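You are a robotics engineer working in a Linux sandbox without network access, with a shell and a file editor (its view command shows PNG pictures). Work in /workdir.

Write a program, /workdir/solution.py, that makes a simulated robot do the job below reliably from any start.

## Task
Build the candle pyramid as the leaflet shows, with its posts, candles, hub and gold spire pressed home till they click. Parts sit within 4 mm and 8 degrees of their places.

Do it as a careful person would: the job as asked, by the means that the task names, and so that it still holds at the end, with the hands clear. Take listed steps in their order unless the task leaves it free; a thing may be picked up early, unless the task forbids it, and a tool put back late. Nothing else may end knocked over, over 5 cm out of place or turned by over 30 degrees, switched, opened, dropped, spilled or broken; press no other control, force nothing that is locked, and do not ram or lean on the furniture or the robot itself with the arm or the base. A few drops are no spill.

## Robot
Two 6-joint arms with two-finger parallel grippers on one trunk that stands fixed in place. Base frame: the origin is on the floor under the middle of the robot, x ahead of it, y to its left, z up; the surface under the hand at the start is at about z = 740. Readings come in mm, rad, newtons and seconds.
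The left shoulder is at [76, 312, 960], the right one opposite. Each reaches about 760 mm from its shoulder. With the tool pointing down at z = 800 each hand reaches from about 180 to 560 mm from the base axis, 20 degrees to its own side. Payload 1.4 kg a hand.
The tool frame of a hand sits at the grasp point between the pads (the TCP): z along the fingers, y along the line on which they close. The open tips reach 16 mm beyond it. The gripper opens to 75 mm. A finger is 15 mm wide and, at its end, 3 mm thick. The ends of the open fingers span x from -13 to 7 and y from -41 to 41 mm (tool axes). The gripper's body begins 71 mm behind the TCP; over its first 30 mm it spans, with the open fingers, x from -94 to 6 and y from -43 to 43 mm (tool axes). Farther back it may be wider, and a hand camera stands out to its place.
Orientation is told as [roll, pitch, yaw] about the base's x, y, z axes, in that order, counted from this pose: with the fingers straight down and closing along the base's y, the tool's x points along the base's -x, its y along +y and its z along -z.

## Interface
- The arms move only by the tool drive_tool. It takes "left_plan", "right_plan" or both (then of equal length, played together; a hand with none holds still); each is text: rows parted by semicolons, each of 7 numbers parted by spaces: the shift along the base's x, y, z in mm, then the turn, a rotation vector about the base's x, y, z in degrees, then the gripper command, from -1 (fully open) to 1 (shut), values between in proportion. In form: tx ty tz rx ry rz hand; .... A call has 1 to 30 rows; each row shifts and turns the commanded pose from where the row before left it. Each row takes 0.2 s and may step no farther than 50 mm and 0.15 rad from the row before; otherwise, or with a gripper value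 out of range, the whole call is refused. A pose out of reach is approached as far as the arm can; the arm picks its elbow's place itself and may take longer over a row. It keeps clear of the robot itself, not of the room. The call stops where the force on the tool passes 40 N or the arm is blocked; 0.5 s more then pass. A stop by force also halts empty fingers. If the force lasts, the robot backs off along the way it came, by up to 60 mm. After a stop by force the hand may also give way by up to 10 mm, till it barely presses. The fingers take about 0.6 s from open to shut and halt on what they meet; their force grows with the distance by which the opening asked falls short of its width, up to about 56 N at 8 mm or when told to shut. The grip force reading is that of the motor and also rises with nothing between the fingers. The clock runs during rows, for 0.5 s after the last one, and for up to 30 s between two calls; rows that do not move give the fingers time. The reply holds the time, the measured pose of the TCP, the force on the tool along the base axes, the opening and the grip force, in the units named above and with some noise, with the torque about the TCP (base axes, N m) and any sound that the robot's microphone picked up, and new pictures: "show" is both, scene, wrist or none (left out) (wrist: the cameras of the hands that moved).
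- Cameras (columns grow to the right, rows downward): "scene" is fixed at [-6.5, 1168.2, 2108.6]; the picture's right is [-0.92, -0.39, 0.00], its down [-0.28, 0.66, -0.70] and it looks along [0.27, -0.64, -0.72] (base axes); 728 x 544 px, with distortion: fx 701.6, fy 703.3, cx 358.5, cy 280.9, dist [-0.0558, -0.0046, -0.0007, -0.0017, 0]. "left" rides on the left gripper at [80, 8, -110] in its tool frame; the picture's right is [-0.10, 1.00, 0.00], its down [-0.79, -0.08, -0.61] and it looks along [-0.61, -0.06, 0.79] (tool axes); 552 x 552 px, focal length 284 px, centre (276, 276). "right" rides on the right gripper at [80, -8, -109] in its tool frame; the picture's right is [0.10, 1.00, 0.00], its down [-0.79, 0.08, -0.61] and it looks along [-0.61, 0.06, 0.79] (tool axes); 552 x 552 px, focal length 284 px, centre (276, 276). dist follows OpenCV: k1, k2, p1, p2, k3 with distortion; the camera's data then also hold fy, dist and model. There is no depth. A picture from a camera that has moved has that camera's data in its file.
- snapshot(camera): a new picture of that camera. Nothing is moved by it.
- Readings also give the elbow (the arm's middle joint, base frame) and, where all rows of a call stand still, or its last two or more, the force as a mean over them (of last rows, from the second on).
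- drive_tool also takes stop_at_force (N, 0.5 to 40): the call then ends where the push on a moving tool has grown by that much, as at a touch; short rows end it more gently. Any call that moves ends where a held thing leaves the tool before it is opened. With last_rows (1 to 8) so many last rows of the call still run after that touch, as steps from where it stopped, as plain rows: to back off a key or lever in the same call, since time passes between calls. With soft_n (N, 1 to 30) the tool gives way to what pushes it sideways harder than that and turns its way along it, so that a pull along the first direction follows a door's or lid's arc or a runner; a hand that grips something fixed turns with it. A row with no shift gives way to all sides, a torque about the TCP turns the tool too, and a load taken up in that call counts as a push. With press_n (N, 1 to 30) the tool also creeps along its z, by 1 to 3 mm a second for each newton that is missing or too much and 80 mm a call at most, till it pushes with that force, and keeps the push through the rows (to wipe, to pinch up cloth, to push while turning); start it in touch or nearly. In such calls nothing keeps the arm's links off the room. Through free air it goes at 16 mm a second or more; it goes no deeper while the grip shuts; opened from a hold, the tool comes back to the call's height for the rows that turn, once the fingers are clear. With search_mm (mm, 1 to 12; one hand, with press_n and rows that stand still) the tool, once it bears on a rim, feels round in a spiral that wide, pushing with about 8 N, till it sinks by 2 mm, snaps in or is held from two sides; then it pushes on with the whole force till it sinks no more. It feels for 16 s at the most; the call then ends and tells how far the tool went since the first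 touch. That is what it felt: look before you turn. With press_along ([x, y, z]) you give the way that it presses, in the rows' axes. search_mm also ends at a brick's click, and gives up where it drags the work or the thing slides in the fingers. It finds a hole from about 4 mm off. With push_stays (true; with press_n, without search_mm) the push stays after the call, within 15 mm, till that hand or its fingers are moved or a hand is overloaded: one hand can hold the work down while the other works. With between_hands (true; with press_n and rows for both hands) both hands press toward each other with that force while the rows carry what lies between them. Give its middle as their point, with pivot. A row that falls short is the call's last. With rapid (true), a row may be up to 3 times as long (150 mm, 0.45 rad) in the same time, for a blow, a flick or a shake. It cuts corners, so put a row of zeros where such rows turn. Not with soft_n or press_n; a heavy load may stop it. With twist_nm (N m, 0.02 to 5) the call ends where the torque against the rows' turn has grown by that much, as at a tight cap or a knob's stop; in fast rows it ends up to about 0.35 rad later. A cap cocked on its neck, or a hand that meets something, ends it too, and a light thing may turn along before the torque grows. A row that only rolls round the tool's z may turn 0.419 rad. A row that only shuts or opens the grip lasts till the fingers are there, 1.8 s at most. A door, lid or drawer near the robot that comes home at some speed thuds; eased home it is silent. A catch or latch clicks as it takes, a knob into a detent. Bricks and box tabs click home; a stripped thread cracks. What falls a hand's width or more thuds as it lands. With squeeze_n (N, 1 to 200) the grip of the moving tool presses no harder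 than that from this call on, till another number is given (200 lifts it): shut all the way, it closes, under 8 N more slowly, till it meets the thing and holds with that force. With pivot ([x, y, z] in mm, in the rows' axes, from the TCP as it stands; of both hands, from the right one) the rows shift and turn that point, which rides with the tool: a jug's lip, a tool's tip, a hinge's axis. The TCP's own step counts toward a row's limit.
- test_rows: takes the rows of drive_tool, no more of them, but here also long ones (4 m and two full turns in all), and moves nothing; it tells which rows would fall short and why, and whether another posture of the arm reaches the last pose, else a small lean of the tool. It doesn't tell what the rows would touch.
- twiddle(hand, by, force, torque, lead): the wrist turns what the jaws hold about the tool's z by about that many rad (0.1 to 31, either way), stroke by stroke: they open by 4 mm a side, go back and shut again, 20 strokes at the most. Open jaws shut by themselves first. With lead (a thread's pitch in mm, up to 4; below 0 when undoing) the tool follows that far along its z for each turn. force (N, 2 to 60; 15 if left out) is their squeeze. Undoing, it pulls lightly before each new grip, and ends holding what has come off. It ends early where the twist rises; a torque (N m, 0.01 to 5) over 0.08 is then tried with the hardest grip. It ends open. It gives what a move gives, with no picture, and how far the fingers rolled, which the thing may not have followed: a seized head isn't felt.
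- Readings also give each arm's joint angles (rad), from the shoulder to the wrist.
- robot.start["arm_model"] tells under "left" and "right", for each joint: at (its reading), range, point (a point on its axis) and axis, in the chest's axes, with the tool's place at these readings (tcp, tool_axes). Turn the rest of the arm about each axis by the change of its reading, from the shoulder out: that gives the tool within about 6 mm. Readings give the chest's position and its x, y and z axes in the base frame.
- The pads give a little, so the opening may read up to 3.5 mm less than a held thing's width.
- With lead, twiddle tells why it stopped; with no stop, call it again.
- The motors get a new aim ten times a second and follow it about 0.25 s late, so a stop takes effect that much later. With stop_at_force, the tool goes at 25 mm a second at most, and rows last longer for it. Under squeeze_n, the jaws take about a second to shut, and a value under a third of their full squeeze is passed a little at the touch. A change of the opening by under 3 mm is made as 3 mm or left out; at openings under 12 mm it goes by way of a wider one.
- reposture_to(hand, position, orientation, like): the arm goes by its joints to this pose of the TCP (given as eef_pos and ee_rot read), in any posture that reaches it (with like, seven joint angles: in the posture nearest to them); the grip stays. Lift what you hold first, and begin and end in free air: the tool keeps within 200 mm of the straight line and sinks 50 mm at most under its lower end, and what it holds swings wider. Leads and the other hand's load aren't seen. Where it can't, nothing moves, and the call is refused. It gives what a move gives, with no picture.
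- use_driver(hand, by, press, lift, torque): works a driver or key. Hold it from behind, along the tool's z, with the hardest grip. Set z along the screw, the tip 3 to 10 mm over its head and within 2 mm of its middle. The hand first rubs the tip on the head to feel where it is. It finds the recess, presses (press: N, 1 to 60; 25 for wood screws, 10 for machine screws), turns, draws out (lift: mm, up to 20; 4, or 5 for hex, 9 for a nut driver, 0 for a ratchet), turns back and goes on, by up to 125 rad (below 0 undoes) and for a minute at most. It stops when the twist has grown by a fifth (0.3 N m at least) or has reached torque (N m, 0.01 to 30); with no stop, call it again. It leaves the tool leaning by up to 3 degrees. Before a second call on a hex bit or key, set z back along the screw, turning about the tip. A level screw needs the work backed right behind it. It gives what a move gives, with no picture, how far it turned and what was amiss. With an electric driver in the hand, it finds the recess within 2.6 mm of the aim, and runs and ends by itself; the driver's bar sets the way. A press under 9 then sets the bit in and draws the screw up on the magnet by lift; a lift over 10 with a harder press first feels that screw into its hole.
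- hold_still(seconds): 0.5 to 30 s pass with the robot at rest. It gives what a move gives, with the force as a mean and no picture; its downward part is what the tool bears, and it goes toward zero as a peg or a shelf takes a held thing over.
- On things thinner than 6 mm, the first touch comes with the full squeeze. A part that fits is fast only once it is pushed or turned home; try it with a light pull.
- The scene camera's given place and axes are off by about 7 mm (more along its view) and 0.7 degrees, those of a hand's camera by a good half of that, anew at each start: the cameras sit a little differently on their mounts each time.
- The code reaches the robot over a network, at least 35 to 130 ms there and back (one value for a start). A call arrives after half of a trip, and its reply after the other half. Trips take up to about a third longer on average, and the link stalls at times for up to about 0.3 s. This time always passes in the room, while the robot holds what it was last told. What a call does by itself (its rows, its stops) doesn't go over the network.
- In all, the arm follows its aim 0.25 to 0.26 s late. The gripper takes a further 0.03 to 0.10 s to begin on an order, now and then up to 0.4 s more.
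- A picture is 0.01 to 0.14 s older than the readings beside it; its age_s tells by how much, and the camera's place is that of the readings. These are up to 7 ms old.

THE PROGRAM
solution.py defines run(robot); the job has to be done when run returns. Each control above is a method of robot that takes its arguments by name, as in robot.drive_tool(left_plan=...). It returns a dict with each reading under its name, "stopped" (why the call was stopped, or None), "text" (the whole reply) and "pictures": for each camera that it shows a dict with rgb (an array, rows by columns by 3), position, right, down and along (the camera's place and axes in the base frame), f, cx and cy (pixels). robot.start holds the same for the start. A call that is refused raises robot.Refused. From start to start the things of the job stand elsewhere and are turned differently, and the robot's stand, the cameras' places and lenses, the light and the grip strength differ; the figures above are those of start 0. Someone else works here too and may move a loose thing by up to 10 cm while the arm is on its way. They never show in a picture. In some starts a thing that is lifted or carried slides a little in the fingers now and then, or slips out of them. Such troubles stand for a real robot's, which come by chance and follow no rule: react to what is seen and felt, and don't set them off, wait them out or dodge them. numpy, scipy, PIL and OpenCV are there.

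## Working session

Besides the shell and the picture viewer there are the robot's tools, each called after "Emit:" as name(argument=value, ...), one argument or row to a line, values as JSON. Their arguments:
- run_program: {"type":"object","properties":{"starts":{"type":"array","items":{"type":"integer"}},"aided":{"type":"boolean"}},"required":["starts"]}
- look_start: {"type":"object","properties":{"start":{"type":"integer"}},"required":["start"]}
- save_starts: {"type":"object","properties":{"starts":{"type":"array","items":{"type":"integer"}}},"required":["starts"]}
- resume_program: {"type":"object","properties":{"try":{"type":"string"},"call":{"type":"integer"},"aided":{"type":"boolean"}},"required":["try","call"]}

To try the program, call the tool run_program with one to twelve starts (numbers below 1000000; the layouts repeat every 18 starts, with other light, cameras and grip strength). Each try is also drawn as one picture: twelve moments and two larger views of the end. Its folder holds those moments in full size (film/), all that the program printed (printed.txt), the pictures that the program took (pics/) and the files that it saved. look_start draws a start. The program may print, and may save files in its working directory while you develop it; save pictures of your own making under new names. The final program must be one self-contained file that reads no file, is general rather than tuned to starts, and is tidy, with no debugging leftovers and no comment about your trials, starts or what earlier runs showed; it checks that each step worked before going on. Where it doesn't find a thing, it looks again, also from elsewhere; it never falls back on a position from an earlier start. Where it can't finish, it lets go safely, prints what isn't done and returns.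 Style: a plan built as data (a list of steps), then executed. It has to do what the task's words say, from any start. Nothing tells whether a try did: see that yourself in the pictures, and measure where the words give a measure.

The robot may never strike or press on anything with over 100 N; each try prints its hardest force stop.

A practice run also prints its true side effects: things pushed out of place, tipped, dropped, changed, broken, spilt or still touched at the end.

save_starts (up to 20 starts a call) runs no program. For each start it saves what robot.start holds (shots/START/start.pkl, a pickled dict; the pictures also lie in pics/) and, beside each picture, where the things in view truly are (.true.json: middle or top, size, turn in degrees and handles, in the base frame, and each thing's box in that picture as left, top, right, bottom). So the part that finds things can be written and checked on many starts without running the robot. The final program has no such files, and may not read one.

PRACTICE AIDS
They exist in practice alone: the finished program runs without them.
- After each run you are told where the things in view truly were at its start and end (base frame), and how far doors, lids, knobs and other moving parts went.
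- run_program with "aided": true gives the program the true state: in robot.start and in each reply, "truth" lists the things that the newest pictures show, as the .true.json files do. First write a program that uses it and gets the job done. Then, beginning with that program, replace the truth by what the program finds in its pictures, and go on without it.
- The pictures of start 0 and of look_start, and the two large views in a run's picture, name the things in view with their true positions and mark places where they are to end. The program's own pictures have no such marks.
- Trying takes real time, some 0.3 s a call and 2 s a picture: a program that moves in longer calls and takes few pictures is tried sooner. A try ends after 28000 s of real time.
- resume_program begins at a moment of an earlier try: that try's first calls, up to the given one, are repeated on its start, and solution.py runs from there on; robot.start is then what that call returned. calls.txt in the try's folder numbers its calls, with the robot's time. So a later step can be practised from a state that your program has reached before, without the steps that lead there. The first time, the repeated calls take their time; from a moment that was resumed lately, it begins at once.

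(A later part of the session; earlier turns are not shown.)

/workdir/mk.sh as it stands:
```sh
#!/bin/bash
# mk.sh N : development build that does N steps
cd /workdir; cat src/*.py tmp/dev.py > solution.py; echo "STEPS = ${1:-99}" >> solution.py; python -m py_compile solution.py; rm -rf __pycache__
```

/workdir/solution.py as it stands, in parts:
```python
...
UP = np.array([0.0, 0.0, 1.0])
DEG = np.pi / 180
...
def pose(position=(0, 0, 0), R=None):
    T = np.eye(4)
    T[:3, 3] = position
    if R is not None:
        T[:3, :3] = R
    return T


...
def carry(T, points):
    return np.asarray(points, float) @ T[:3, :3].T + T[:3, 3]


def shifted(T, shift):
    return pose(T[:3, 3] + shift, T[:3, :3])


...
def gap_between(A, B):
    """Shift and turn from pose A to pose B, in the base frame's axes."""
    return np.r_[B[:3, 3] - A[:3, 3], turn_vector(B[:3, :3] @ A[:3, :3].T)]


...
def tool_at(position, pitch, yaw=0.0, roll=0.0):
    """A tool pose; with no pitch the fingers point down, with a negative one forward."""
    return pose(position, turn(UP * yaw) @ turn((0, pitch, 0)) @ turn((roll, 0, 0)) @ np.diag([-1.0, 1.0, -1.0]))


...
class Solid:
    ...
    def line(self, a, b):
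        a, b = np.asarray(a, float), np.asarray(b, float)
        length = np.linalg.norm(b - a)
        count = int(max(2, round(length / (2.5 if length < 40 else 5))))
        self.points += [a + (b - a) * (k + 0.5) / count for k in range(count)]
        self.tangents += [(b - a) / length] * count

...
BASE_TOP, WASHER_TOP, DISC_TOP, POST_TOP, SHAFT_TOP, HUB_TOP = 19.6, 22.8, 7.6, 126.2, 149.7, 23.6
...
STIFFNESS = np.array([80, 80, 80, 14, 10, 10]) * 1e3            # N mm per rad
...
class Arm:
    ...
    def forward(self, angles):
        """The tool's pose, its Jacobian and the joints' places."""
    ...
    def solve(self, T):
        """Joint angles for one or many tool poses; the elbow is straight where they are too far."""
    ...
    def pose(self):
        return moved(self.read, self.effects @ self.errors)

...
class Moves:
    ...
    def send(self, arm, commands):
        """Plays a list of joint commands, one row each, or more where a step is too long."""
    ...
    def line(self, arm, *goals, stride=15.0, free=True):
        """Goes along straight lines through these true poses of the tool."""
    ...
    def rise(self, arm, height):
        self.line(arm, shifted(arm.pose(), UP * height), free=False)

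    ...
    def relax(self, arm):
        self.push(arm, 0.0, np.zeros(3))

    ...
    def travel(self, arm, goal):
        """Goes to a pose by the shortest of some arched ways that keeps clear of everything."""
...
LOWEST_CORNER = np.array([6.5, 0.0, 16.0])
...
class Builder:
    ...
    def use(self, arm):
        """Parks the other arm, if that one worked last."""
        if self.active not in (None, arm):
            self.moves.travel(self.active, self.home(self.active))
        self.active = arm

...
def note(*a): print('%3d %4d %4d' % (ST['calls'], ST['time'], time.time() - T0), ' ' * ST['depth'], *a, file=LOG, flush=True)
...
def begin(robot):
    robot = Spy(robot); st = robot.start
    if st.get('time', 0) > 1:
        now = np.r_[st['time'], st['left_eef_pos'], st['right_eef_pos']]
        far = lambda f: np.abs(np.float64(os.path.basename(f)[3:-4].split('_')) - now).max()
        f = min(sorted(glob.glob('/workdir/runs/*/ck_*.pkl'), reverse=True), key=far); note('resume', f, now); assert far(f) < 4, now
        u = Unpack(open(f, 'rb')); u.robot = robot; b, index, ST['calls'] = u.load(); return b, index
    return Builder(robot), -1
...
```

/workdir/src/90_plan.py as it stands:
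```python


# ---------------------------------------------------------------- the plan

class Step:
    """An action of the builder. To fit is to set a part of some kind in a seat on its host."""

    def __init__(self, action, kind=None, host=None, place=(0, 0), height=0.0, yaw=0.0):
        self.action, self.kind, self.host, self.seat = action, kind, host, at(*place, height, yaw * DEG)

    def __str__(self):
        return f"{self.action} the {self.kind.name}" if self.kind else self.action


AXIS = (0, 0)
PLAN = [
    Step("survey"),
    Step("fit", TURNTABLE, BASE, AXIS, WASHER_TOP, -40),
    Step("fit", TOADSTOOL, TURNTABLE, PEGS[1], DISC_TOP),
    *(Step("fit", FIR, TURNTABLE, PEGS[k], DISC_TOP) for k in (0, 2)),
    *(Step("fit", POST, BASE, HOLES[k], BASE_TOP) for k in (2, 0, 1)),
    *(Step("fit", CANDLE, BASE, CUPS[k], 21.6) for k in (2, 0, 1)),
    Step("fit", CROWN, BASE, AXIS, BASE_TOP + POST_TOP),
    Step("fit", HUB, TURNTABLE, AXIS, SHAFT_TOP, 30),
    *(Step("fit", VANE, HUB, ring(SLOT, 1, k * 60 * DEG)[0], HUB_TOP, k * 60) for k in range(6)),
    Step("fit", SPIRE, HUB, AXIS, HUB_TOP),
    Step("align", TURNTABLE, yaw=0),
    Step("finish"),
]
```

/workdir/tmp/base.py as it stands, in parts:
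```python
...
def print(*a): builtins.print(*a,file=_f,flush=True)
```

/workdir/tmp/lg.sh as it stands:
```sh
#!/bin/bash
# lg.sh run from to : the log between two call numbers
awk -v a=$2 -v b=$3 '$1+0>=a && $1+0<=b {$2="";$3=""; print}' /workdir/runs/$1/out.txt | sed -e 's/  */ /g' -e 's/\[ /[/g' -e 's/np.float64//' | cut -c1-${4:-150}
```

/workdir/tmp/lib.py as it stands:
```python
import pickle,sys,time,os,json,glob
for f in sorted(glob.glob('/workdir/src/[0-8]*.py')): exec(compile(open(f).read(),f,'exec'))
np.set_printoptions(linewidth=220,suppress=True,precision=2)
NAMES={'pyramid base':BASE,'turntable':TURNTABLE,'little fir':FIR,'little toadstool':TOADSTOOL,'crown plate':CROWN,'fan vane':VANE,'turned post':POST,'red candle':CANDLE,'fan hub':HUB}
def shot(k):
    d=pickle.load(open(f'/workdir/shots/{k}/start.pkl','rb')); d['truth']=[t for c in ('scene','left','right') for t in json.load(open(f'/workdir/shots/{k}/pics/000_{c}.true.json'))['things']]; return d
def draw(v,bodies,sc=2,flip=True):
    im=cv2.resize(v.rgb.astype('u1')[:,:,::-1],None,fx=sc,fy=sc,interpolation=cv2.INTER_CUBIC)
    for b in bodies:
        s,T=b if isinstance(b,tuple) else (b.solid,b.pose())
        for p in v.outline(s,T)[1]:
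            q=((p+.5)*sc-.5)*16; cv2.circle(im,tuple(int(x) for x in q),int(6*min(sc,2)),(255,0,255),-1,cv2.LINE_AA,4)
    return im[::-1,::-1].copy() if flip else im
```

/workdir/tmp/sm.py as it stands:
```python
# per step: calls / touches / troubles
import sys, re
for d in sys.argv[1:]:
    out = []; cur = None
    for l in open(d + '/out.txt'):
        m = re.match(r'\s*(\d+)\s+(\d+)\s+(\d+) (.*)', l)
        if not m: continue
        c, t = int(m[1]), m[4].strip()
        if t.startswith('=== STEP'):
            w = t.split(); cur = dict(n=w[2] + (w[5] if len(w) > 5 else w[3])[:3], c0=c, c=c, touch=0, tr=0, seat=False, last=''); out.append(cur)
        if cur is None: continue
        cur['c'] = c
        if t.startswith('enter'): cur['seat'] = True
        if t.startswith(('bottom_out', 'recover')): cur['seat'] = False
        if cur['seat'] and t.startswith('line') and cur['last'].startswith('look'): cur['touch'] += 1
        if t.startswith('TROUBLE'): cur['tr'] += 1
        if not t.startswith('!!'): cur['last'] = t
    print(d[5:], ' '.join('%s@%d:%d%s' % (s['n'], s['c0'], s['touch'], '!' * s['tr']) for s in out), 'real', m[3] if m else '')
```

```bash
cd /workdir && python tmp/sm.py runs/017_start* && for s in 0 3 9; do echo "--- $s"; grep -E "STEP|coax|push [1-9]|heard|bottom_out|misfit" runs/017_start$s/out.txt | awk '{$2="";$3=""; print}' | sed -e 's/  */ /g' -e 's/\[ /[/g' -e 's/F \[[^]]*\]//' | awk '/STEP 13/{exit} {printf "%s | ", substr($0,1,60)} /misfit/{print ""}' | sed -n '2p;5,6p;8,9p;11,12p' | cut -c1-900; done
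```

```text
017_start0 0sur@0:0 1tur@20:1 2toa@46:1 3fir@68:1 4fir@115:1 5pos@165:1 6pos@192:1 7pos@214:2 8can@245:1 9can@288:1 10can@311:1 11cro@336:2 12hub@366:1 13van@396:30!!!! real 3278
017_start12 0sur@0:0 1tur@20:1 2toa@44:1 3fir@146:1 4fir@178:1 5pos@236:1 6pos@260:11!!! 7pos@380:1 8can@408:1 9can@458:1 10can@486:1 11cro@518:1!!!! real 2227
017_start3 0sur@0:0 1tur@20:1! 2toa@50:1 3fir@70:1 4fir@119:1 5pos@164:1 6pos@191:2 7pos@219:1 8can@242:1 9can@267:1 10can@295:1 11cro@320:2 12hub@349:1 13van@376:9!!!! real 2106
017_start5 0sur@0:0 1tur@20:1 2toa@45:2 3fir@75:1 4fir@123:1 5pos@169:1 6pos@196:1 7pos@220:1 8can@243:1 9can@266:1 10can@294:1 11cro@321:2! 12hub@362:1 13van@394:0!!!! real 1629
017_start9 0sur@0:0 1tur@20:1 2toa@47:1 3fir@69:1 4fir@115:1 5pos@161:1 6pos@184:1 7pos@205:1 8can@230:1 9can@268:1 10can@290:1 11cro@316:2 12hub@344:1 13van@375:20!!!! real 3281
--- 0
46 === STEP 2 fit the toadstool | 62 bottom_out | 63 push 3  gap 23.0 OFF [-1.13 0.62 -0.65] tilt 0.4 | 67 misfit 0.61 mm 0.8 deg | 
165 === STEP 5 fit the post | 183 coax  OFF [-1.05 1.01 3.66] tilt 0.4 | 184 bottom_out | 185 push 7  gap 13.3 OFF [-1.79 -0.61 -1.12] tilt 0.6 | 186 push 12  gap 13.3 OFF [-3.01 -0.89 -2.62] tilt 1.1 | 187 !! heard: snap | 187 push 16  gap 13.3 OFF [-4.61 -1.37 -4.73] tilt 1.4 | 191 misfit 1.06 mm 0.6 deg | 
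192 === STEP 6 fit the post | 206 bottom_out | 207 push 7  gap 13.4 OFF [-1.32 1.15 -2.08] tilt 0.7 | 208 push 12  gap 13.4 OFF [-1.93 1.81 -3.9 ] tilt 1.0 | 209 !! heard: snap | 209 push 16  gap 13.4 OFF [-3.95 1.77 -5.95] tilt 1.3 | 213 misfit 1.23 mm 0.6 deg | 
245 === STEP 8 fit the candle | 280 bottom_out | 281 push 7  gap 12.6 OFF [-0.21 -0.87 -0.72] tilt 0.3 | 282 push 12  gap 12.6 OFF [-0.91 -2.46 -1.74] tilt 0.5 | 283 !! heard: snap | 283 push 16  gap 12.6 OFF [-1.93 -2.47 -3.75] tilt 0.6 | 287 misfit 0.83 mm 0.6 deg | 
288 === STEP 9 fit the candle | 303 bottom_out | 304 push 7  gap 12.8 OFF [-1.01 0.97 -0.55] tilt 0.5 | 305 push 12  gap 12.8 OFF [-1.49 2.22 -1.62] tilt 0.8 | 306 !! heard: snap | 306 push 16  gap 12.8 OFF [-3.68 2.86 -3.91] tilt 1.2 | 310 misfit 0.85 mm 0.1 deg | 
336 === STEP 11 fit the crown plate | 359 !! heard: pop | 359 coax  OFF [-0.52 -1.33 1.32] tilt 0.3 | 360 !! heard: snap | 360 bottom_out | 361 push 3  gap 32.5 OFF [-1.31 -2.67 -1.27] tilt 0.5 | 365 misfit 1.04 mm 0.3 deg | 
366 === STEP 12 fit the hub | 382 bottom_out | 383 coax  OFF [-0.07 -0.74 2.5 ] tilt 0.6 | 384 coax  OFF [0.12 -1.64 2.77] tilt 0.8 | 385 coax  OFF [-0.07 -1.61 2.55] tilt 0.8 | 386 coax  OFF [0.21 -1.98 2.63] tilt 0.9 | 387 coax  OFF [0.12 -1.56 2.53] tilt 0.9 | 388 push 7  gap 56.1 OFF [-2.12 -2.48 1.01] tilt 0.4 | 389 push 12  gap 56.1 OFF [-2.71 -2.56 -0.23] tilt 0.3 | 390 push 16  gap 56.1 OFF [-3.07 -2.88 -2.06] tilt 0.4 | 391 !! heard: snap | 391 push 20  gap 56.1 OFF [-4.8 -3.04 -4.59] tilt 0.5 | 395 misfit 1.80 mm 0.8 deg | 
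--- 3
50 === STEP 2 fit the toadstool | 64 bottom_out | 65 push 3  gap 23.1 OFF [-0.18 -0.15 -0.75] tilt 0.7 | 69 misfit 0.79 mm 1.1 deg | 
164 === STEP 5 fit the post | 183 bottom_out | 184 push 7  gap 13.3 OFF [-1.83 -0.24 -2.12] tilt 0.8 | 185 push 12  gap 13.3 OFF [-3.19 -0.21 -3.61] tilt 1.1 | 186 !! heard: snap | 186 push 16  gap 13.3 OFF [-5.3 0.11 -6.48] tilt 1.4 | 190 misfit 1.96 mm 0.3 deg | 
191 === STEP 6 fit the post | 205 coax  OFF [-0.87 1.22 7.2 ] tilt 0.3 | 211 bottom_out | 212 push 7  gap 13.3 OFF [-1.47 0.42 -1.97] tilt 0.3 | 213 push 12  gap 13.3 OFF [-2.49 1.28 -3.51] tilt 0.5 | 214 !! heard: snap | 214 push 16  gap 13.3 OFF [-4.96 1.49 -6.13] tilt 1.1 | 218 misfit 1.21 mm 1.0 deg | 
242 === STEP 8 fit the candle | 259 bottom_out | 260 push 7  gap 12.5 OFF [-2.03 -0.68 -1.36] tilt 0.7 | 261 push 12  gap 12.5 OFF [-3.53 -1.4 -3.89] tilt 0.7 | 262 !! heard: snap | 262 push 16  gap 12.5 OFF [-4.66 -0.7 -6.09] tilt 1.2 | 266 misfit 0.83 mm 1.6 deg | 
267 === STEP 9 fit the candle | 286 coax  OFF [0.35 -0.27 4.49] tilt 0.2 | 287 bottom_out | 288 push 7  gap 12.6 OFF [-0.29 1.41 -1.72] tilt 0.1 | 289 push 12  gap 12.6 OFF [-1.92 1.41 -3.32] tilt 0.4 | 290 !! heard: snap | 290 push 16  gap 12.6 OFF [-3.86 1.2 -5.51] tilt 0.8 | 294 misfit 1.49 mm 0.2 deg | 
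320 === STEP 11 fit the crown plate | 343 bottom_out | 344 push 3  gap 33.4 OFF [-1.19 -0.44 -1.25] tilt 0.1 | 348 misfit 1.07 mm 0.5 deg | 
349 === STEP 12 fit the hub | 363 bottom_out | 364 coax  OFF [0.22 -0.29 2.59] tilt 1.2 | 365 coax  OFF [0.64 -0.34 2.58] tilt 1.3 | 366 coax  OFF [0.7 -0.53 2.64] tilt 1.6 | 367 coax  OFF [0.9 -1.01 2.73] tilt 1.7 | 368 coax  OFF [1.1 -1.87 2.32] tilt 1.9 | 369 push 7  gap 56.2 OFF [-0.39 -2.41 0.37] tilt 1.4 | 370 push 12  gap 56.2 OFF [-1.67 -1.92 -1.32] tilt 1.1 | 371 !! heard: snap | 371 push 16  gap 56.2 OFF [-2.59 -2.29 -3.81] tilt 0.8 | 375 misfit 1.01 mm 0.3 deg | 
--- 9
47 === STEP 2 fit the toadstool | 63 bottom_out | 64 push 3  gap 23.2 OFF [-1.2 -0.83 -0.77] tilt 0.3 | 68 misfit 0.58 mm 0.3 deg | 
161 === STEP 5 fit the post | 177 bottom_out | 178 push 7  gap 13.3 OFF [-1.21 -0.59 -1.38] tilt 0.4 | 179 !! heard: snap | 179 push 12  gap 13.3 OFF [-3.3 -0.68 -4.1 ] tilt 0.8 | 183 misfit 1.25 mm 0.7 deg | 
184 === STEP 6 fit the post | 198 bottom_out | 199 push 7  gap 13.6 OFF [-1.02 0.3 -1.93] tilt 0.1 | 200 !! heard: snap | 200 push 12  gap 13.6 OFF [-2.67 -0.52 -4.75] tilt 0.3 | 204 misfit 1.06 mm 1.2 deg | 
230 === STEP 8 fit the candle | 261 bottom_out | 262 push 7  gap 12.7 OFF [-0.89 -1.12 -0.75] tilt 0.6 | 263 !! heard: snap | 263 push 12  gap 12.7 OFF [-2.45 -0.78 -2.88] tilt 0.7 | 267 misfit 0.23 mm 0.6 deg | 
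268 === STEP 9 fit the candle | 283 bottom_out | 284 push 7  gap 12.7 OFF [-2.29 1.45 -0.53] tilt 0.2 | 285 !! heard: snap | 285 push 12  gap 12.7 OFF [-3.75 1.45 -2.82] tilt 0.3 | 289 misfit 1.89 mm 0.9 deg | 
316 === STEP 11 fit the crown plate | 333 coax  OFF [-5.22 -0.3 14.36] tilt 1.4 | 338 bottom_out | 339 push 3  gap 32.5 OFF [-3.19 -1.16 -0.76] tilt 0.3 | 343 misfit 2.27 mm 0.5 deg | 
344 === STEP 12 fit the hub | 362 bottom_out | 363 coax  OFF [1.74 0.07 2.38] tilt 1.4 | 364 coax  OFF [1.86 -0.67 2.08] tilt 1.7 | 365 coax  OFF [2.11 -0.83 2.32] tilt 2.1 | 366 coax  OFF [2.28 -0.62 2.34] tilt 2.3 | 367 coax  OFF [2.35 -0.53 2.44] tilt 2.3 | 368 push 7  gap 57.0 OFF [0.84 0.57 0.63] tilt 1.8 | 369 push 12  gap 57.0 OFF [-0.81 -0.54 -1.05] tilt 1.3 | 370 !! heard: snap | 370 push 16  gap 57.0 OFF [-1.86 -1. -3.13] tilt 1.0 | 374 misfit 0.42 mm 1.8 deg | 
```

```bash
cd /workdir && cat tmp/y1.py tmp/ck.py; grep -h -i -E "out of reach|would meet" runs/01[67]*/out.txt | cut -c1-260 | head
```

```text
exec(open('/workdir/tmp/ck.py').read())
for k in range(18):
    th = json.load(open(f'/workdir/shots/{k}/pics/000_scene.true.json'))['things']; tr = lambda n: [t for t in th if t['name'] == n]
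    class R: start = shot(k)
    b = Builder(R); w = b.world
    def put(kind, x, y, yaw=0, i=0): w.put(w.all(kind)[i], None, at(x, y, TABLE, yaw * DEG), np.zeros(6))
    tb = tr('pyramid base')[0]; put(BASE, *tb['centre'][:2], tb['yaw'] + 90)
    t = tr('crown plate')[0]; put(CROWN, *t['centre'][:2], t['yaw'] + 90)
    c = np.mean([t['centre'] for t in tr('fan vane')], 0); y = tr('fan vane')[0]['yaw']; put(VANE_RACK, *(c[:2] - 36 * np.array([np.cos(y * DEG), np.sin(y * DEG)])), y)
    cnt = {}
    for s in PLAN[1:11]:
        p = w.all(s.kind)[cnt.setdefault(s.kind, 0)]; cnt[s.kind] += 1; h = w.all(s.host)[0]; w.put(p, h, h.pose() @ s.seat, np.zeros(6))
    part = w.all(CROWN)[0]; ob = b.obstacles(part); goal = b.base.pose() @ PLAN[11].seat
    arm = b.arms[1]; A, P = Access(arm, CROWN, part.pose(), ob, 5), Access(arm, CROWN, goal, ob, 3)
    for X in (A, P):
        for i in np.ndindex(X.cost.shape):
            if X.cost[i] < np.inf: X.check(i)
    print(k, tb['centre'][:2], tb['yaw'] + 90, t['centre'][:2], t['yaw'] + 90, 'pick', A.cost.min(1), 'place', P.cost.min(1))
exec(open('/workdir/tmp/lib.py').read()); exec(open('/workdir/src/90_plan.py').read())
_d = open('/workdir/tmp/dev.py').read(); exec(_d[_d.index('class Pack('):_d.index('def key(')])
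def load(f):
    u = Unpack(open(f, 'rb')); u.robot = None; return u.load()[0]
397  669 1592      !! right hand out of reach, approached as far as the arm can: row 1 (row 1: the arm would meet the robot's body; short by 4.0 mm and 0.017 rad)
402  676 1605      !! right hand out of reach, approached as far as the arm can: row 3 (row 3: the arm would meet the robot's body; short by 7.0 mm and 0.0 rad)
407  683 1616      !! right hand out of reach, approached as far as the arm can: row 3 (row 3: the arm would meet the robot's body; short by 6.0 mm and 0.0 rad)
412  690 1629      !! right hand out of reach, approached as far as the arm can: row 3 (row 3: the arm would meet the robot's body; short by 7.0 mm and 0.0 rad)
```

```bash
cd /workdir && tmp/lg.sh 017_start0 343 365 150; echo; tmp/lg.sh 017_start9 322 343 150; grep -c "heard: pop" runs/017*/out.txt
```

```text
343 grip 0.00 gap 32.5 F [-0.52 0.36 1.44]
344 line <483.7 -324.1 806.9 p22 h50> err [-1.87 -0.39 -5.49] F [0.1 -1.1 -0.8]
345 look right crown 0.79/74 base 0.76/70 hand [-38.33 0.03 35.62]
345 seating
346 travel right <436.0 -91.5 955.3 p22 h69> [-2.09 -1.36 -1.33] q3 1.37
347 look right crown 0.79/64 base 0.68/164 OFF [-3.11 -0. 49.6 ] tilt 0.3 hand [-38.14 0.01 35.57]
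347 enter 27 11
349 look right crown 0.71/58 base 0.71/153 OFF [-1.55 -2.34 27.94] tilt 0.3 hand [-38.06 0.02 35.48]
351 look right crown 0.73/63 base 0.71/152 OFF [-1.75 -1.56 27.07] tilt 0.2 hand [-37.97 0.01 35.49]
353 look right crown 0.78/60 base 0.71/147 OFF [-1.71 -0.05 26.86] tilt 0.3 hand [-37.91 -0. 35.45]
354 line <435.2 -92.1 925.6 p22 h69> err [-0.53 -0.06 -0.34] F [0.4 0.3 0.5] OFF [-2.2 0.19 21.16] tilt 0.3
355 line <434.6 -92.2 916.6 p22 h69> err [0.18 0.45 0.76] F [0.2 0.6 0.1] OFF [-1.66 0.42 13.5 ] tilt 0.3
355 enter 11 6
357 look right crown 0.73/55 base 0.72/155 OFF [-1.07 -0.38 13.2 ] tilt 0.1 hand [-37.84 0.01 35.4 ]
358 line <435.5 -91.8 909.5 p22 h68> err [0.68 0.59 3.63] F [-0.1 -0.1 1.2] OFF [-0.08 -0.25 9.34] tilt 0.3
359 !! heard: pop
359 coax F [-0.2 0.1 -0.1] OFF [-0.52 -1.33 1.32] tilt 0.3
360 !! heard: snap
360 line <436.4 -92.2 902.8 p22 h68> err [0.08 0.02 1.42] F [-0.8 -1.1 0.8] OFF [-0.47 -1.29 -0.04] tilt 0.3
360 bottom_out
361 push 3 F [-0.7 0.2 3.7] gap 32.5 OFF [-1.31 -2.67 -1.27] tilt 0.5
361 let_go right base
362 push 0.0 F [0.4 -0.4 0.3] gap 32.5
363 grip 40.00 gap 40.5 F [-0.21 0.07 -0.14]
364 line <437.2 -93.0 949.5 p22 h68> err [0.69 0.18 -3.29] F [-0.3 0.4 -1.1]
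365 look right crown 0.68/99 base 0.67/153
365 misfit 1.04 mm 0.3 deg

322 line <499.7 -288.3 759.7 p22 h54> err [0.11 0.28 0.44] F [1.3 -0.4 0.2]
323 grip 0.00 gap 32.5 F [-0.76 -0.3 0.51]
324 line <499.7 -287.2 808.4 p22 h54> err [-2.89 -0.71 -5.51] F [0.8 -0.8 -2. ]
325 look right crown 0.80/73 base 0.83/86 hand [-36.91 0.03 36.29]
325 seating
326 travel right <446.1 -64.8 956.4 p22 h61> [-2.38 -1.54 -3.52] q3 1.24
327 look right crown 0.82/58 base 0.73/166 OFF [-4.2 0.71 46.74] tilt 1.0 hand [-36.73 0.05 36.36]
327 enter 27 11
329 look right crown 0.78/59 base 0.76/157 OFF [-2.3 -2.73 29.17] tilt 0.4 hand [-36.6 0.11 36.34]
331 look right crown 0.78/60 base 0.76/158 OFF [-1.58 -0.43 28.18] tilt 0.3 hand [-36.47 0.08 36.38]
332 line <445.5 -65.5 926.8 p22 h60> err [-0.01 0.42 3.16] F [0.4 -0.1 0.8] OFF [-1.32 -0.05 24.75] tilt 0.2
333 coax F [-0.2 -0.4 -0.2] OFF [-5.22 -0.3 14.36] tilt 1.4
334 line <442.7 -67.1 918.6 p21 h60> err [1.1 0.92 -1.78] F [-0.2 0. 0.9] OFF [-3.66 -0.19 10.96] tilt 1.1
334 enter 11 6
336 look right crown 0.78/52 base 0.78/160 OFF [-1.51 -0.47 12.57] tilt 0.3 hand [-36.67 0.08 36.15]
337 line <445.4 -65.3 910.5 p22 h60> err [-1.13 -0.35 -0.83] F [-0.6 -0.3 0.9] OFF [-2.65 -0.12 4.66] tilt 0.3
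338 line <444.3 -65.6 903.5 p22 h60> err [0.19 -0.06 1.45] F [0.3 0.1 2.4] OFF [-2.44 -0.28 0.15] tilt 0.5
338 bottom_out
339 push 3 F [0.2 0.2 6.4] gap 32.5 OFF [-3.19 -1.16 -0.76] tilt 0.3
339 let_go right base
340 push 0.0 F [0.4 -0.7 0.5] gap 32.5
341 grip 40.00 gap 39.4 F [0.42 0.05 -0.21]
342 line <445.0 -66.3 949.8 p23 h60> err [-1.02 -0.98 -3.79] F [0.7 0. 0.4]
343 look right crown 0.73/87 base 0.75/154
343 misfit 2.27 mm 0.5 deg
runs/017_start0/out.txt:4
runs/017_start12/out.txt:1
runs/017_start3/out.txt:2
runs/017_start5/out.txt:0
runs/017_start9/out.txt:2
```

```bash
cd /workdir && tmp/lg.sh 017_start12 260 330 130
```

```text
260 CHECKPOINT before step 6 call 260 real 840 s
260 === STEP 6 fit the post
260 fit fit the post
260 pick left post <-10.5 1.8 69.3 p56 h-10>
260 take left post <-10.5 1.8 69.3 p56 h-10>
261 travel left <544.6 252.9 929.7 p55 h-3> [3.2 0.34 0.98] q3 2.03
262 look left post 0.85/76
263 line <544.6 253.3 841.0 p55 h-3> err [0.63 -1.03 -4.47] F [0.1 -0.4 0.8]
264 look left post 0.69/116
265 line <544.6 253.4 826.9 p55 h-3> err [-2.15 -0.54 -3.19] F [-0.2 -0.1 -0.4]
268 grip 0.00 gap 13.4 F [-0.33 0.01 1.11]
269 line <544.0 253.6 856.4 p55 h-3> err [2.54 -0.48 -0.15] F [0.7 0.4 -1.6]
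270 look left post 0.72/79 hand [50.59 -0.22 47.95]
270 seating
271 travel left <568.1 -32.9 861.4 p55 h-65> [2.84 -2.2 6.45] q3 1.33
272 look left post 0.76/77 base 0.80/78 OFF [4.65 0.43 39.01] tilt 0.9 hand [50.53 -0.23 47.93]
272 enter 9 11
274 look left post 0.75/76 base 0.81/78 OFF [-1.78 -1.34 12.4 ] tilt 0.2 hand [50.51 -0.2 47.95]
276 look left post 0.73/78 base 0.80/75 OFF [-2.25 -1.48 11.51] tilt 0.1 hand [50.5 -0.15 47.95]
278 look left post 0.73/74 base 0.81/78 OFF [-1.43 0.46 10.29] tilt 0.5 hand [50.5 -0.1 47.9]
279 line <567.3 -31.7 831.8 p55 h-65> err [0.63 -1.42 4.17] F [-1.2 0.6 1.7] OFF [0.41 -0.54 7.75] tilt 0.2
280 coax F [-1.6 0.1 1.2] OFF [-0.22 -0.17 2.87] tilt 0.4
281 line <567.4 -32.7 826.7 p56 h-65> err [0.47 -0.01 2.14] F [-1.2 -0.6 1.6] OFF [0.34 0.09 0.66] tilt 0.4
281 bottom_out
282 push 7 F [-0.2 0.1 9.4] gap 13.4 OFF [-1.12 -0.19 -2.55] tilt 0.6
283 push 12 F [-2.8 1.7 14.6] gap 13.4 OFF [-2.81 -0.53 -5.26] tilt 0.8
284 !! heard: snap / stops so far: 1 / stopped in row 3 (left hand): the arm was blocked; the commanded pose is now the measured o
284 TROUBLE the left arm stopped short
284 recover None
285 !! stops so far: 1
285 push 0.0 F [-0.7 0.3 -1.1] gap 13.3
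286 !! stops so far: 1
286 line <567.0 -34.1 877.9 p56 h-64> err [-13.83 11.45 -39.45] F [-1.1 1.7 -6.5]
286 fit fit the post
286 seating
287 !! stops so far: 1
287 travel left <568.0 -32.3 861.2 p56 h-65> [-9.93 10.1 -23.29] q3 1.36
288 look left post 0.62/72 base 0.45/81 post 0.32/46 turnta 0.17/89 fir 0.24/61 fir 0.03/54 toadst 0.16/64 OFF [-15.87 6.8 8.33] t
288 enter 9 11
289 !! stops so far: 1
290 look left post 0.70/72 base 0.82/83 OFF [-2.42 1.97 -0.12] tilt 2.1 hand [50.2 0.43 48.08]
291 !! stops so far: 1
292 look left post 0.66/69 base 0.61/91 OFF [-4.37 2.82 0.16] tilt 2.4 hand [50.01 0.66 48.09]
293 !! stops so far: 1
294 look left post 0.68/65 base 0.60/94 OFF [-3.9 2.01 -0.14] tilt 1.4 hand [49.97 0.83 48.09]
295 !! stops so far: 1
296 mend base ((0.8137822012328669), 92) <501.9 -56.9 740.1 p0 h21>
296 look left post 0.73/58 base 0.81/92 OFF [-1.44 0.72 -0.48] tilt 0.6 hand [49.98 0.96 48.15]
297 !! stops so far: 1
297 line <559.3 -22.6 826.8 p54 h-63> err [-0.6 -0.77 0.64] F [-0.4 -0.1 -2.4] OFF [-1.29 -0.33 -0.84] tilt 0.5
297 bottom_out
298 !! stops so far: 1
298 push 7 F [-1.9 1. 7.7] gap 13.4 OFF [-3.01 -0.2 -4.11] tilt 0.7
299 !! stops so far: 1
299 push 12 F [-3.5 0.7 11.3] gap 13.4 OFF [-5.23 0.14 -6.8 ] tilt 1.2
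300 !! stops so far: 2 / stopped in row 3 (left hand): the arm was blocked; the commanded pose is now the measured one
300 TROUBLE the left arm stopped short
300 recover None
301 !! stops so far: 2
301 push 0.0 F [0.2 -0.7 -1.2] gap 13.4
302 !! stops so far: 2
302 line <558.8 -23.0 877.3 p54 h-64> err [-18.63 11.71 -38.81] F [0.5 0.1 -6.4]
302 fit fit the post
302 seating
303 !! stops so far: 2
303 travel left <558.7 -24.2 861.2 p54 h-58> [-7.05 10.19 -26.7 ] q3 1.49
304 mend base ((0.5244756539355767), 106) <499.3 -62.5 740.1 p0 h31>
304 look left post 0.72/68 base 0.52/106 OFF [-4.1 3.23 0.26] tilt 1.8 hand [49.82 0.94 48.38]
304 enter 9 11
305 !! stops so far: 2
306 mend base ((0.7803973224286838), 106) <498.0 -65.5 740.1 p0 h42>
306 look left post 0.72/69 base 0.78/106 OFF [-2.26 0.61 -0.32] tilt 1.5 hand [49.59 0.98 48.46]
307 !! stops so far: 2
307 line <540.7 -12.8 826.8 p52 h-47> err [-0.32 0.03 0.63] F [-0.3 0.7 -2.7] OFF [-2.62 0.43 -0.88] tilt 1.6
307 bottom_out
308 !! stops so far: 2
308 push 7 F [-3. 1.7 5.7] gap 13.4 OFF [-8.07 1.42 -6.03] tilt 2.9
309 !! stops so far: 2
309 push 12 F [-3.7 1.3 11.4] gap 13.4 OFF [-11.25 1.37 -8.72] tilt 3.7
310 !! stops so far: 2
310 push 16 F [-4.8 3.7 14.6] gap 13.5 OFF [-14.4 1.41 -11.06] tilt 4.6
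311 !! stops so far: 2
311 push 20 F [-7.8 5. 20.1] gap 13.5 OFF [-15.32 1.95 -13.05] tilt 5.0
312 !! stops so far: 3 / stopped in row 3 (left hand): the arm was blocked; the commanded pose is now the measured one
312 TROUBLE the left arm stopped short
312 recover None
313 !! stops so far: 3
313 push 0.0 F [-1.3 0.6 -0.3] gap 13.5
314 !! stops so far: 3
314 line <535.9 -10.9 873.8 p50 h-50> err [-22.76 14.14 -33.9 ] F [0.2 0.7 -6.3]
314 fit fit the post
314 seating
315 !! stops so far: 3
315 travel left <539.5 -14.8 861.1 p53 h-37> [-11.85 6.29 -25.42] q3 1.66
316 locate base True <504.4 -83.3 740.2 p0 h59>
316 mend base ((0.4740210879854466), 128) <503.9 -84.2 740.2 p0 h58>
316 look left post 0.61/70 base 0.47/128 OFF [-10.64 3.05 1.55] tilt 3.8 hand [49.21 1.26 48.67]
316 enter 9 11
317 !! heard: pop / stops so far: 3
318 look left post 0.62/72 base 0.75/59 OFF [30.67 -15.94 46.98] tilt 7.1 hand [48.82 1. 49.14]
319 !! stops so far: 3
320 look left post 0.63/75 base 0.83/56 OFF [15.81 -8.35 26.36] tilt 4.7 hand [48.44 0.87 49.32]
321 !! stops so far: 3
322 look left post 0.62/74 base 0.81/76 OFF [7.54 -3.98 17.87] tilt 2.6 hand [48.14 0.78 49.52]
323 !! stops so far: 3
324 look left post 0.65/74 base 0.79/79 OFF [3.9 -2.21 15.32] tilt 1.9 hand [47.86 0.68 49.56]
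325 !! stops so far: 3
325 line <529.1 -21.8 831.2 p52 h-20> err [2.08 -2.27 6.57] F [-0.6 1.6 3.6] OFF [8.16 -3.03 10.26] tilt 2.8
326 !! stops so far: 3
326 coax F [-1.2 1. 0.1] OFF [8.27 -3.15 10.74] tilt 2.9
327 !! stops so far: 3
328 look left post 0.69/76 base 0.80/78 OFF [4.65 -4.08 14.06] tilt 1.5 hand [47.65 0.61 49.67]
329 !! stops so far: 3
330 look left post 0.73/70 base 0.81/78 OFF [0.13 -2.04 10.83] tilt 0.7 hand [47.52 0.59 49.77]
```

```bash
cd /workdir && sed -n '282,286p' runs/017_start12/calls.txt | cut -c1-900; grep -n "blocked" runs/0*/out.txt | cut -c1-200 | head -20
```

```text
282 465.2 s drive_tool
283 466.6 s drive_tool
284 468.2 s drive_tool
285 469.2 s drive_tool
286 470.9 s drive_tool
runs/007_start15/out.txt:39:left [470 -60 930] err [-1.9 -1.2 12.7] [-1.5 -2.5 -0.2] stopped in row 5 (left hand): the arm was blocked; the commanded pose is now the measured one [-2.8, 2.2, -0.3] 2.7
runs/013_start3/out.txt:49:139  236    !! stops so far: 1 / stopped in row 3 (left hand): the arm was blocked; the commanded pose is now the measured one
runs/017_start12/out.txt:381:284  468  925     !! heard: snap / stops so far: 1 / stopped in row 3 (left hand): the arm was blocked; the commanded pose is now the measured one
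runs/017_start12/out.txt:410:300  494 1026     !! stops so far: 2 / stopped in row 3 (left hand): the arm was blocked; the commanded pose is now the measured one
runs/017_start12/out.txt:438:312  513 1097     !! stops so far: 3 / stopped in row 3 (left hand): the arm was blocked; the commanded pose is now the measured one
runs/017_start9/out.txt:673:516  918 2552    !! stops so far: 1 / stopped in row 17 (right hand): the arm was blocked; the commanded pose is now the measured one
```

```bash
cd /workdir && cat > tmp/x5.py <<'EOF'
def run(robot):
    b, first = begin(robot); w = b.world; L, R = b.arms; m = b.moves; rob = m.robot
    try:
        # self-collision map
        base = R.forward(R.command)[0]
        def test(arm, T):
            s = gap_between(arm.forward(arm.command)[0], T); up = np.r_[0, 0, 60, 0, 0, 0]
            rows = [np.r_[s[:3] + up[:3], s[3:] / DEG, 0], np.r_[-up, 0]]
            r = rob.robot.test_rows(**{arm.name + '_plan': ';'.join(' '.join('%.3f' % x for x in row) for row in rows)}); return r['text']
        note(test(R, tool_at((295, -395, 790), -35 * DEG)))
        note(test(R, tool_at((395, -395, 790), -35 * DEG)))
        for y in (-480, -395, -312, -220, -100, 0):
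            for pitch, yaw in ((15, 0), (25, 0), (35, 0), (45, 0), (55, 0), (35, 25), (35, -25)):
                for z in (780, 860):
                    lo, hi = 200, 456
                    for _ in range(5):
                        mid = (lo + hi) / 2; t = test(R, tool_at((mid, y, z), -pitch * DEG, yaw * DEG))
                        if 'row 2' in t and 'body' in t.split('row 2')[-1]: lo = mid
                        else: hi = mid
                    T = tool_at((hi, y, z), -pitch * DEG, yaw * DEG); q = R.solve(T)
                    note('edge', y, pitch, yaw, z, 'x', hi, 'q', q, 'cam', carry(T, (87, 0, -120)), 'wrist', carry(T, R.hand))
    except Exception:
        note(traceback.format_exc()); print(traceback.format_exc()[-300:])
    try:
        b.use(L); L.opening = 0.0
        for pitch, yaw, rate in ((55, -60, 0.025), (55, -35, 0.025), (35, -35, 0.025), (55, -35, 0.008)):
            spot = carry(b.base.pose(), (0, 50, BASE_TOP))
            T = tool_at(spot, -pitch * DEG, yaw * DEG) @ pose(-LOWEST_CORNER)
            m.travel(L, shifted(T, UP * 40)); m.line(L, shifted(T, UP * 8)); m.line(L, shifted(T, -UP * 5), free=False)
            for force in (6, 10, 13, 16, 19, 22, 25, 28, 31):
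                Tn, J, _ = L.forward(L.angles); tq = J.T @ np.r_[-UP * force, np.cross(Tn[:3, :3] @ LOWEST_CORNER, -UP * force)]
                share = np.clip(0.5 + tq / STIFFNESS / (L.trail[0] - L.trail[1]), 0, 1)
                cmd = L.angles + tq / STIFFNESS - share * L.trail[1] - (1 - share) * L.trail[0]
                rows = list(np.linspace(L.command, cmd, int(abs(cmd - L.command).max() / rate) + 2)[1:])
                try: m.send(L, rows + rows[-1:]); ok = True
                except Trouble: ok = False
                g = gap_between(L.read, L.forward(cmd)[0])
                note('push', pitch, yaw, force, ok, len(rows), 'F', L.force, 'lag %.1f mm %.3f rad' % (np.linalg.norm(g[:3]), np.linalg.norm(g[3:])), np.round(cmd - L.angles, 3).tolist())
                if not ok: break
            m.relax(L); m.rise(L, 40)
    except Exception:
        note(traceback.format_exc()); print(traceback.format_exc()[-300:])
EOF
./mk.sh 1 && cat tmp/x5.py >> solution.py && python -m py_compile solution.py && rm -rf __pycache__
```

```text
(no output)
```

Emit:
resume_program(
  try="017_start3",
  call=20,
)

```text
start 3: the program ran to its end; ended at 157 s after 464 calls; force stops 0; side effects: none; picture: runs/021_start3/film.png
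truly, at the start (base frame, mm): pyramid base middle [458.0, -18.0, 772.0], turned -89.0 degrees; turntable middle [550.0, 150.0, 821.0], turned -90.0 degrees; little fir middle [363.0, 290.0, 767.0], turned -83.0 degrees; little fir middle [278.0, 149.0, 767.0], turned -90.0 degrees; little toadstool middle [395.0, 187.0, 760.0], turned -107.0 degrees; crown plate middle [616.0, -296.0, 745.0], turned -120.0 degrees; fan vane middle [383.0, -267.0, 766.0], turned 0.0 degrees; fan vane middle [383.0, -313.0, 766.0], turned 0.0 degrees; fan vane middle [383.0, -359.0, 766.0], turned 0.0 degrees; fan vane middle [383.0, -405.0, 766.0], turned 0.0 degrees; fan vane middle [383.0, -451.0, 766.0], turned 0.0 degrees; fan vane middle [383.0, -497.0, 766.0], turned 0.0 degrees; turned post middle [517.0, 361.0, 821.0], turned -83.0 degrees; red candle middle [457.0, 354.0, 781.0], turned -83.0 degrees; turned post middle [523.0, 306.0, 821.0], turned -83.0 degrees; red candle middle [464.0, 299.0, 781.0], turned -83.0 degrees
truly, at the end (base frame, mm): pyramid base middle [397.0, 42.0, 772.0], turned -88.0 degrees; turntable middle [550.0, 150.0, 821.0], turned -90.0 degrees; little fir middle [363.0, 290.0, 767.0], turned -83.0 degrees; little fir middle [278.0, 149.0, 767.0], turned -90.0 degrees; little toadstool middle [409.0, 200.0, 752.0], turned -103.0 degrees; crown plate middle [616.0, -296.0, 745.0], turned -120.0 degrees; fan vane middle [383.0, -267.0, 766.0], turned 0.0 degrees; fan vane middle [383.0, -313.0, 766.0], turned 0.0 degrees; fan vane middle [383.0, -359.0, 766.0], turned 0.0 degrees; fan vane middle [383.0, -405.0, 766.0], turned 0.0 degrees; fan vane middle [383.0, -451.0, 766.0], turned 0.0 degrees; fan vane middle [383.0, -497.0, 766.0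], turned 0.0 degrees; turned post middle [517.0, 361.0, 821.0], turned -83.0 degrees; red candle middle [457.0, 354.0, 781.0], turned -83.0 degrees; turned post middle [523.0, 306.0, 821.0], turned -83.0 degrees; red candle middle [464.0, 299.0, 781.0], turned -83.0 degrees
```

```bash
cd /workdir && grep -v travel runs/021_start3/out.txt | awk '{$1="";$2="";$3=""; print}' | sed -e 's/  */ /g' -e 's/\[ /[/g' | cut -c1-175 | awk '/edge/ && $5==860 {next} {print}' | head -100
```

```text
 resume /workdir/runs/017_start3/ck_47.4_397_88_966_286_-330_999.pkl [47.4 396.9 88.3 965.8 286.1 -329.4 999. ]
 right hand would fall short: row 2 (row 2: the arm would meet the robot's body; short by 36.0 mm and 0.0 rad; no clear posture reaches the last pose from here; it does with t
 every row is in reach
 edge -480 15 0 780 x 208.0 q [-0.88 0.16 2.54 0.27 1.37 -0.87] cam [92.91 -480. 873.39] wrist [207.44 -479.95 952.09]
 edge -480 25 0 780 x 208.0 q [-0.99 0.1 2.64 0.15 1.21 -0.95] cam [78.44 -480. 851.99] wrist [177.57 -479.95 949.38]
 edge -480 35 0 780 x 208.0 q [-1.11 0.08 2.72 0.04 1.03 -1.03] cam [67.9 -480. 828.4] wrist [148.62 -479.95 941.52]
 edge -480 45 0 780 x 216.0 q [-1.2 0.12 2.78 -0.11 0.85 -1.07] cam [69.63 -480. 803.33] wrist [129.47 -479.95 928.75]
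 edge -480 55 0 780 x 224.0 q [-1.28 0.21 2.83 -0.29 0.67 -1.1 ] cam [75.8 -480. 777.56] wrist [112.96 -479.95 911.47]
 edge -480 35 25 780 x 216.0 q [-1.11 0.22 2.52 0.38 0.96 -1.54] cam [89.03 -539.21 828.4 ] wrist [162.16 -505.05 941.52]
 edge -480 35 -25 780 x 312.0 q [-0.66 0.22 2.61 -0.29 1.44 -0.19] cam [185.03 -420.79 828.4 ] wrist [258.2 -454.86 941.52]
 edge -395 15 0 780 x 216.0 q [-0.55 -0.03 2.76 0.19 1.44 -0.53] cam [100.91 -395. 873.39] wrist [215.44 -394.95 952.09]
 edge -395 25 0 780 x 312.0 q [-0.4 0.16 2.59 -0.01 1.4 -0.37] cam [182.44 -395. 851.99] wrist [281.57 -394.95 949.38]
 edge -395 35 0 780 x 320.0 q [-0.44 0.13 2.72 -0.28 1.32 -0.37] cam [179.9 -395. 828.4] wrist [260.62 -394.95 941.52]
 edge -395 45 0 780 x 208.0 q [-1. -0.22 3.13 -0.26 0.94 -0.83] cam [61.63 -395. 803.33] wrist [121.47 -394.95 928.75]
 edge -395 55 0 780 x 208.0 q [-1.2 -0.01 3.19 -0.51 0.7 -0.97] cam [59.8 -395. 777.56] wrist [96.96 -394.95 911.47]
 edge -395 35 25 780 x 232.0 q [-0.79 -0.03 2.83 0.11 1. -1.16] cam [105.03 -454.21 828.4 ] wrist [178.16 -420.05 941.52]
 edge -395 35 -25 780 x 312.0 q [-0.34 0.1 2.78 -0.34 1.63 0.08] cam [185.03 -335.79 828.4 ] wrist [258.2 -369.86 941.52]
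 edge -312 15 0 780 x 208.0 q [-0.08 -0.19 2.89 0.18 1.55 -0.08] cam [92.91 -312. 873.39] wrist [207.44 -311.95 952.09]
 edge -312 25 0 780 x 312.0 q [-0.05 0.1 2.67 -0.06 1.55 -0.05] cam [182.44 -312. 851.99] wrist [281.57 -311.95 949.38]
 edge -312 35 0 780 x 208.0 q [-0.13 -0.67 3.19 0.01 1.49 -0.11] cam [67.9 -312. 828.4] wrist [148.62 -311.95 941.52]
 edge -312 45 0 780 x 208.0 q [-0.19 -1.41 3.3 0.47 1.44 -0.14] cam [61.63 -312. 803.33] wrist [121.47 -311.95 928.75]
 edge -312 55 0 780 x 208.0 q [-0.31 3.39 3.23 1.87 1.32 -0.18] cam [59.8 -312. 777.56] wrist [96.96 -311.95 911.47]
 edge -312 35 25 780 x 304.0 q [-0.19 0.04 2.82 -0.23 1.23 -0.54] cam [177.03 -371.21 828.4 ] wrist [250.16 -337.05 941.52]
 edge -312 35 -25 780 x 208.0 q [0.14 -0.56 3.16 0.02 1.89 0.49] cam [81.03 -252.79 828.4 ] wrist [154.2 -286.86 941.52]
 edge -220 15 0 780 x 208.0 q [0.5 -0.09 2.81 0.19 1.69 0.48] cam [92.91 -220. 873.39] wrist [207.44 -219.95 952.09]
 edge -220 25 0 780 x 312.0 q [0.35 0.14 2.61 -0.03 1.71 0.32] cam [182.44 -220. 851.99] wrist [281.57 -219.95 949.38]
 edge -220 35 0 780 x 208.0 q [0.73 -0.32 3.07 -0.09 1.97 0.64] cam [67.9 -220. 828.4] wrist [148.62 -219.95 941.52]
 edge -220 45 0 780 x 208.0 q [0.92 -0.32 3.18 -0.27 2.17 0.74] cam [61.63 -220. 803.33] wrist [121.47 -219.95 928.75]
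 edge -220 55 0 780 x 208.0 q [1.14 -0.04 3.26 -0.62 2.41 0.89] cam [59.8 -220. 777.56] wrist [96.96 -219.95 911.47]
 edge -220 35 25 780 x 304.0 q [0.28 0.06 2.83 -0.35 1.48 -0.13] cam [177.03 -279.21 828.4 ] wrist [250.16 -245.05 941.52]
 edge -220 35 -25 780 x 312.0 q [0.49 0.15 2.66 -0.06 2.05 0.83] cam [185.03 -160.79 828.4 ] wrist [258.2 -194.86 941.52]
 edge -100 15 0 780 x 208.0 q [0.94 0.21 2.47 0.3 1.78 0.92] cam [92.91 -100. 873.39] wrist [207.44 -99.95 952.09]
 edge -100 25 0 780 x 312.0 q [0.73 0.34 2.32 0.15 1.86 0.69] cam [182.44 -100. 851.99] wrist [281.57 -99.95 949.38]
 edge -100 35 0 780 x 320.0 q [0.78 0.31 2.44 -0.07 1.99 0.68] cam [179.9 -100. 828.4] wrist [260.62 -99.95 941.52]
 edge -100 45 0 780 x 208.0 q [1.27 0.17 2.7 -0.02 2.31 1.16] cam [61.63 -100. 803.33] wrist [121.47 -99.95 928.75]
 edge -100 55 0 780 x 208.0 q [1.39 0.26 2.73 -0.1 2.51 1.26] cam [59.8 -100. 777.56] wrist [96.96 -99.95 911.47]
 edge -100 35 25 780 x 304.0 q [0.74 0.24 2.58 -0.27 1.75 0.25] cam [177.03 -159.21 828.4 ] wrist [250.16 -125.05 941.52]
 edge -100 35 -25 780 x 312.0 q [0.85 0.39 2.28 0.28 2.15 1.23] cam [185.03 -40.79 828.4 ] wrist [258.2 -74.86 941.52]
 edge 0 15 0 780 x 208.0 q [1.11 0.47 2.08 0.47 1.81 1.1 ] cam [92.91 0. 873.39] wrist [207.44 0.05 952.09]
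 edge 0 25 0 780 x 296.0 q [0.97 0.54 1.99 0.35 1.93 0.92] cam [166.44 0. 851.99] wrist [265.57 0.05 949.38]
 edge 0 35 0 780 x 320.0 q [0.98 0.53 2.05 0.18 2.07 0.89] cam [179.9 0. 828.4] wrist [260.62 0.05 941.52]
 edge 0 45 0 780 x 208.0 q [1.37 0.45 2.26 0.24 2.34 1.29] cam [61.63 0. 803.33] wrist [121.47 0.05 928.75]
 edge 0 55 0 780 x 208.0 q [1.45 0.5 2.28 0.19 2.52 1.36] cam [59.8 0. 777.56] wrist [96.96 0.05 911.47]
 edge 0 35 25 780 x 304.0 q [0.97 0.45 2.24 -0.09 1.86 0.45] cam [177.03 -59.21 828.4 ] wrist [250.16 -25.05 941.52]
 edge 0 35 -25 780 x 312.0 q [1.02 0.64 1.84 0.58 2.18 1.44] cam [185.03 59.21 828.4 ] wrist [258.2 25.14 941.52]
 line <451.7 38.9 782.1 p54 h-59> err [4.41 -1.28 12.54] F [-1.4 -0.1 12.4]
 line <451.7 38.9 769.1 p54 h-59> err [28.8 -12.97 32.59] F [1.6 -2. 6.4]
 push 55 -60 6 True 3 F [0.7 0.4 4.5] lag 36.5 mm 0.116 rad [-0.003, 0.021, 0.022, 0.07, 0.023, 0.002]
 push 55 -60 10 True 3 F [-0.4 0.4 10.9] lag 90.9 mm 0.276 rad [-0.002, 0.072, 0.046, 0.151, 0.045, 0.005]
 !! stops so far: 1 / stopped in row 3 (left hand): the arm was blocked (hand on something outside); the commanded pose is now the measured one
 TROUBLE the left arm stopped short
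 push 55 -60 13 False 2 F [0.9 0.3 0.4] lag 129.7 mm 0.417 rad [-0.003, 0.089, 0.059, 0.258, 0.072, 0.009]
 !! stops so far: 1
 push 0.0 F [-0.2 -0.3 0.8] gap 0.0
 !! stops so far: 1
 line <473.8 27.7 818.9 p60 h-60> err [-8.21 4.64 -11.9 ] F [-0.7 -0.6 -0.3]
 !! stops so far: 1
 !! stops so far: 1
 line <448.7 36.1 782.1 p54 h-35> err [-0.54 1.8 -5.08] F [-0.8 -0.9 1.2]
 !! stops so far: 1
 line <448.7 36.1 769.1 p54 h-35> err [3.68 -1.85 6.89] F [-1.1 1.4 12.9]
 !! stops so far: 1
 push 55 -35 6 True 6 F [-2. 2. 11.] lag 60.0 mm 0.172 rad [0.005, 0.05, 0.032, 0.09, 0.004, -0.014]
 !! stops so far: 1
 push 55 -35 10 True 3 F [-2.9 1.4 18. ] lag 90.7 mm 0.260 rad [0.005, 0.073, 0.052, 0.135, 0.008, -0.011]
 !! stops so far: 1
 push 55 -35 13 True 3 F [-4.1 1.5 22.3] lag 113.6 mm 0.330 rad [0.004, 0.087, 0.065, 0.178, 0.007, -0.013]
 !! stops so far: 1
 push 55 -35 16 True 2 F [-3.2 1.6 22.9] lag 132.5 mm 0.390 rad [0.003, 0.098, 0.076, 0.216, 0.013, -0.015]
 !! stops so far: 2 / stopped in row 3 (left hand): the arm was blocked (hand on something outside); the commanded pose is now the measured one
 TROUBLE the left arm stopped short
 push 55 -35 19 False 2 F [-0.9 0.1 7.4] lag 171.1 mm 0.509 rad [0.006, 0.14, 0.084, 0.285, 0.01, -0.016]
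 !! stops so far: 2
 push 0.0 F [-0.6 0.4 0.6] gap 0.0
 !! stops so far: 2
 line <460.9 31.9 817.4 p56 h-33> err [-5.65 3.94 -12.5 ] F [0. 0.2 -0.8]
 !! stops so far: 2
 !! stops so far: 2
 line <453.3 33.0 784.4 p35 h-35> err [0.36 0.79 -5.5 ] F [-0.2 -0.2 1.7]
 !! stops so far: 2
 line <453.3 33.0 771.4 p35 h-35> err [2.42 -3.8 6.97] F [-0.7 0.8 4.1]
 !! stops so far: 2
 push 35 -35 6 True 4 F [-2.3 2. 10.2] lag 38.5 mm 0.106 rad [-0.001, 0.026, 0.033, 0.046, -0.003, -0.006]
 !! stops so far: 2
 push 35 -35 10 True 2 F [-3.4 3.2 15.5] lag 63.1 mm 0.173 rad [-0.0, 0.048, 0.052, 0.072, -0.001, -0.004]
 !! stops so far: 2
 push 35 -35 13 True 2 F [-4.7 2.2 19.9] lag 81.4 mm 0.223 rad [0.003, 0.065, 0.067, 0.091, -0.001, -0.006]
 !! stops so far: 2
 push 35 -35 16 True 2 F [-4.8 4.2 24.6] lag 97.5 mm 0.266 rad [-0.003, 0.083, 0.08, 0.104, -0.002, -0.003]
 !! stops so far: 2
 push 35 -35 19 True 2 F [-3.9 3.7 25.6] lag 110.7 mm 0.311 rad [-0.0, 0.094, 0.086, 0.131, -0.001, -0.002]
 !! stops so far: 2
 push 35 -35 22 True 2 F [-4.7 2.8 28.2] lag 125.9 mm 0.344 rad [0.001, 0.108, 0.109, 0.127, 0.0, -0.002]
 !! stops so far: 3 / stopped in row 3 (left hand): the arm was blocked (hand on something outside); the commanded pose is now the measured one
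 TROUBLE the left arm stopped short
 push 35 -35 25 False 2 F [-2.9 1.6 5.6] lag 156.6 mm 0.434 rad [0.002, 0.153, 0.118, 0.163, -0.005, -0.002]
 !! stops so far: 3
 push 0.0 F [-0.1 0. 2.6] gap 0.0
 !! stops so far: 3
 line <457.3 28.6 819.1 p33 h-35> err [-5.84 4.41 -11.89] F [-0.4 0.3 -0.7]
```

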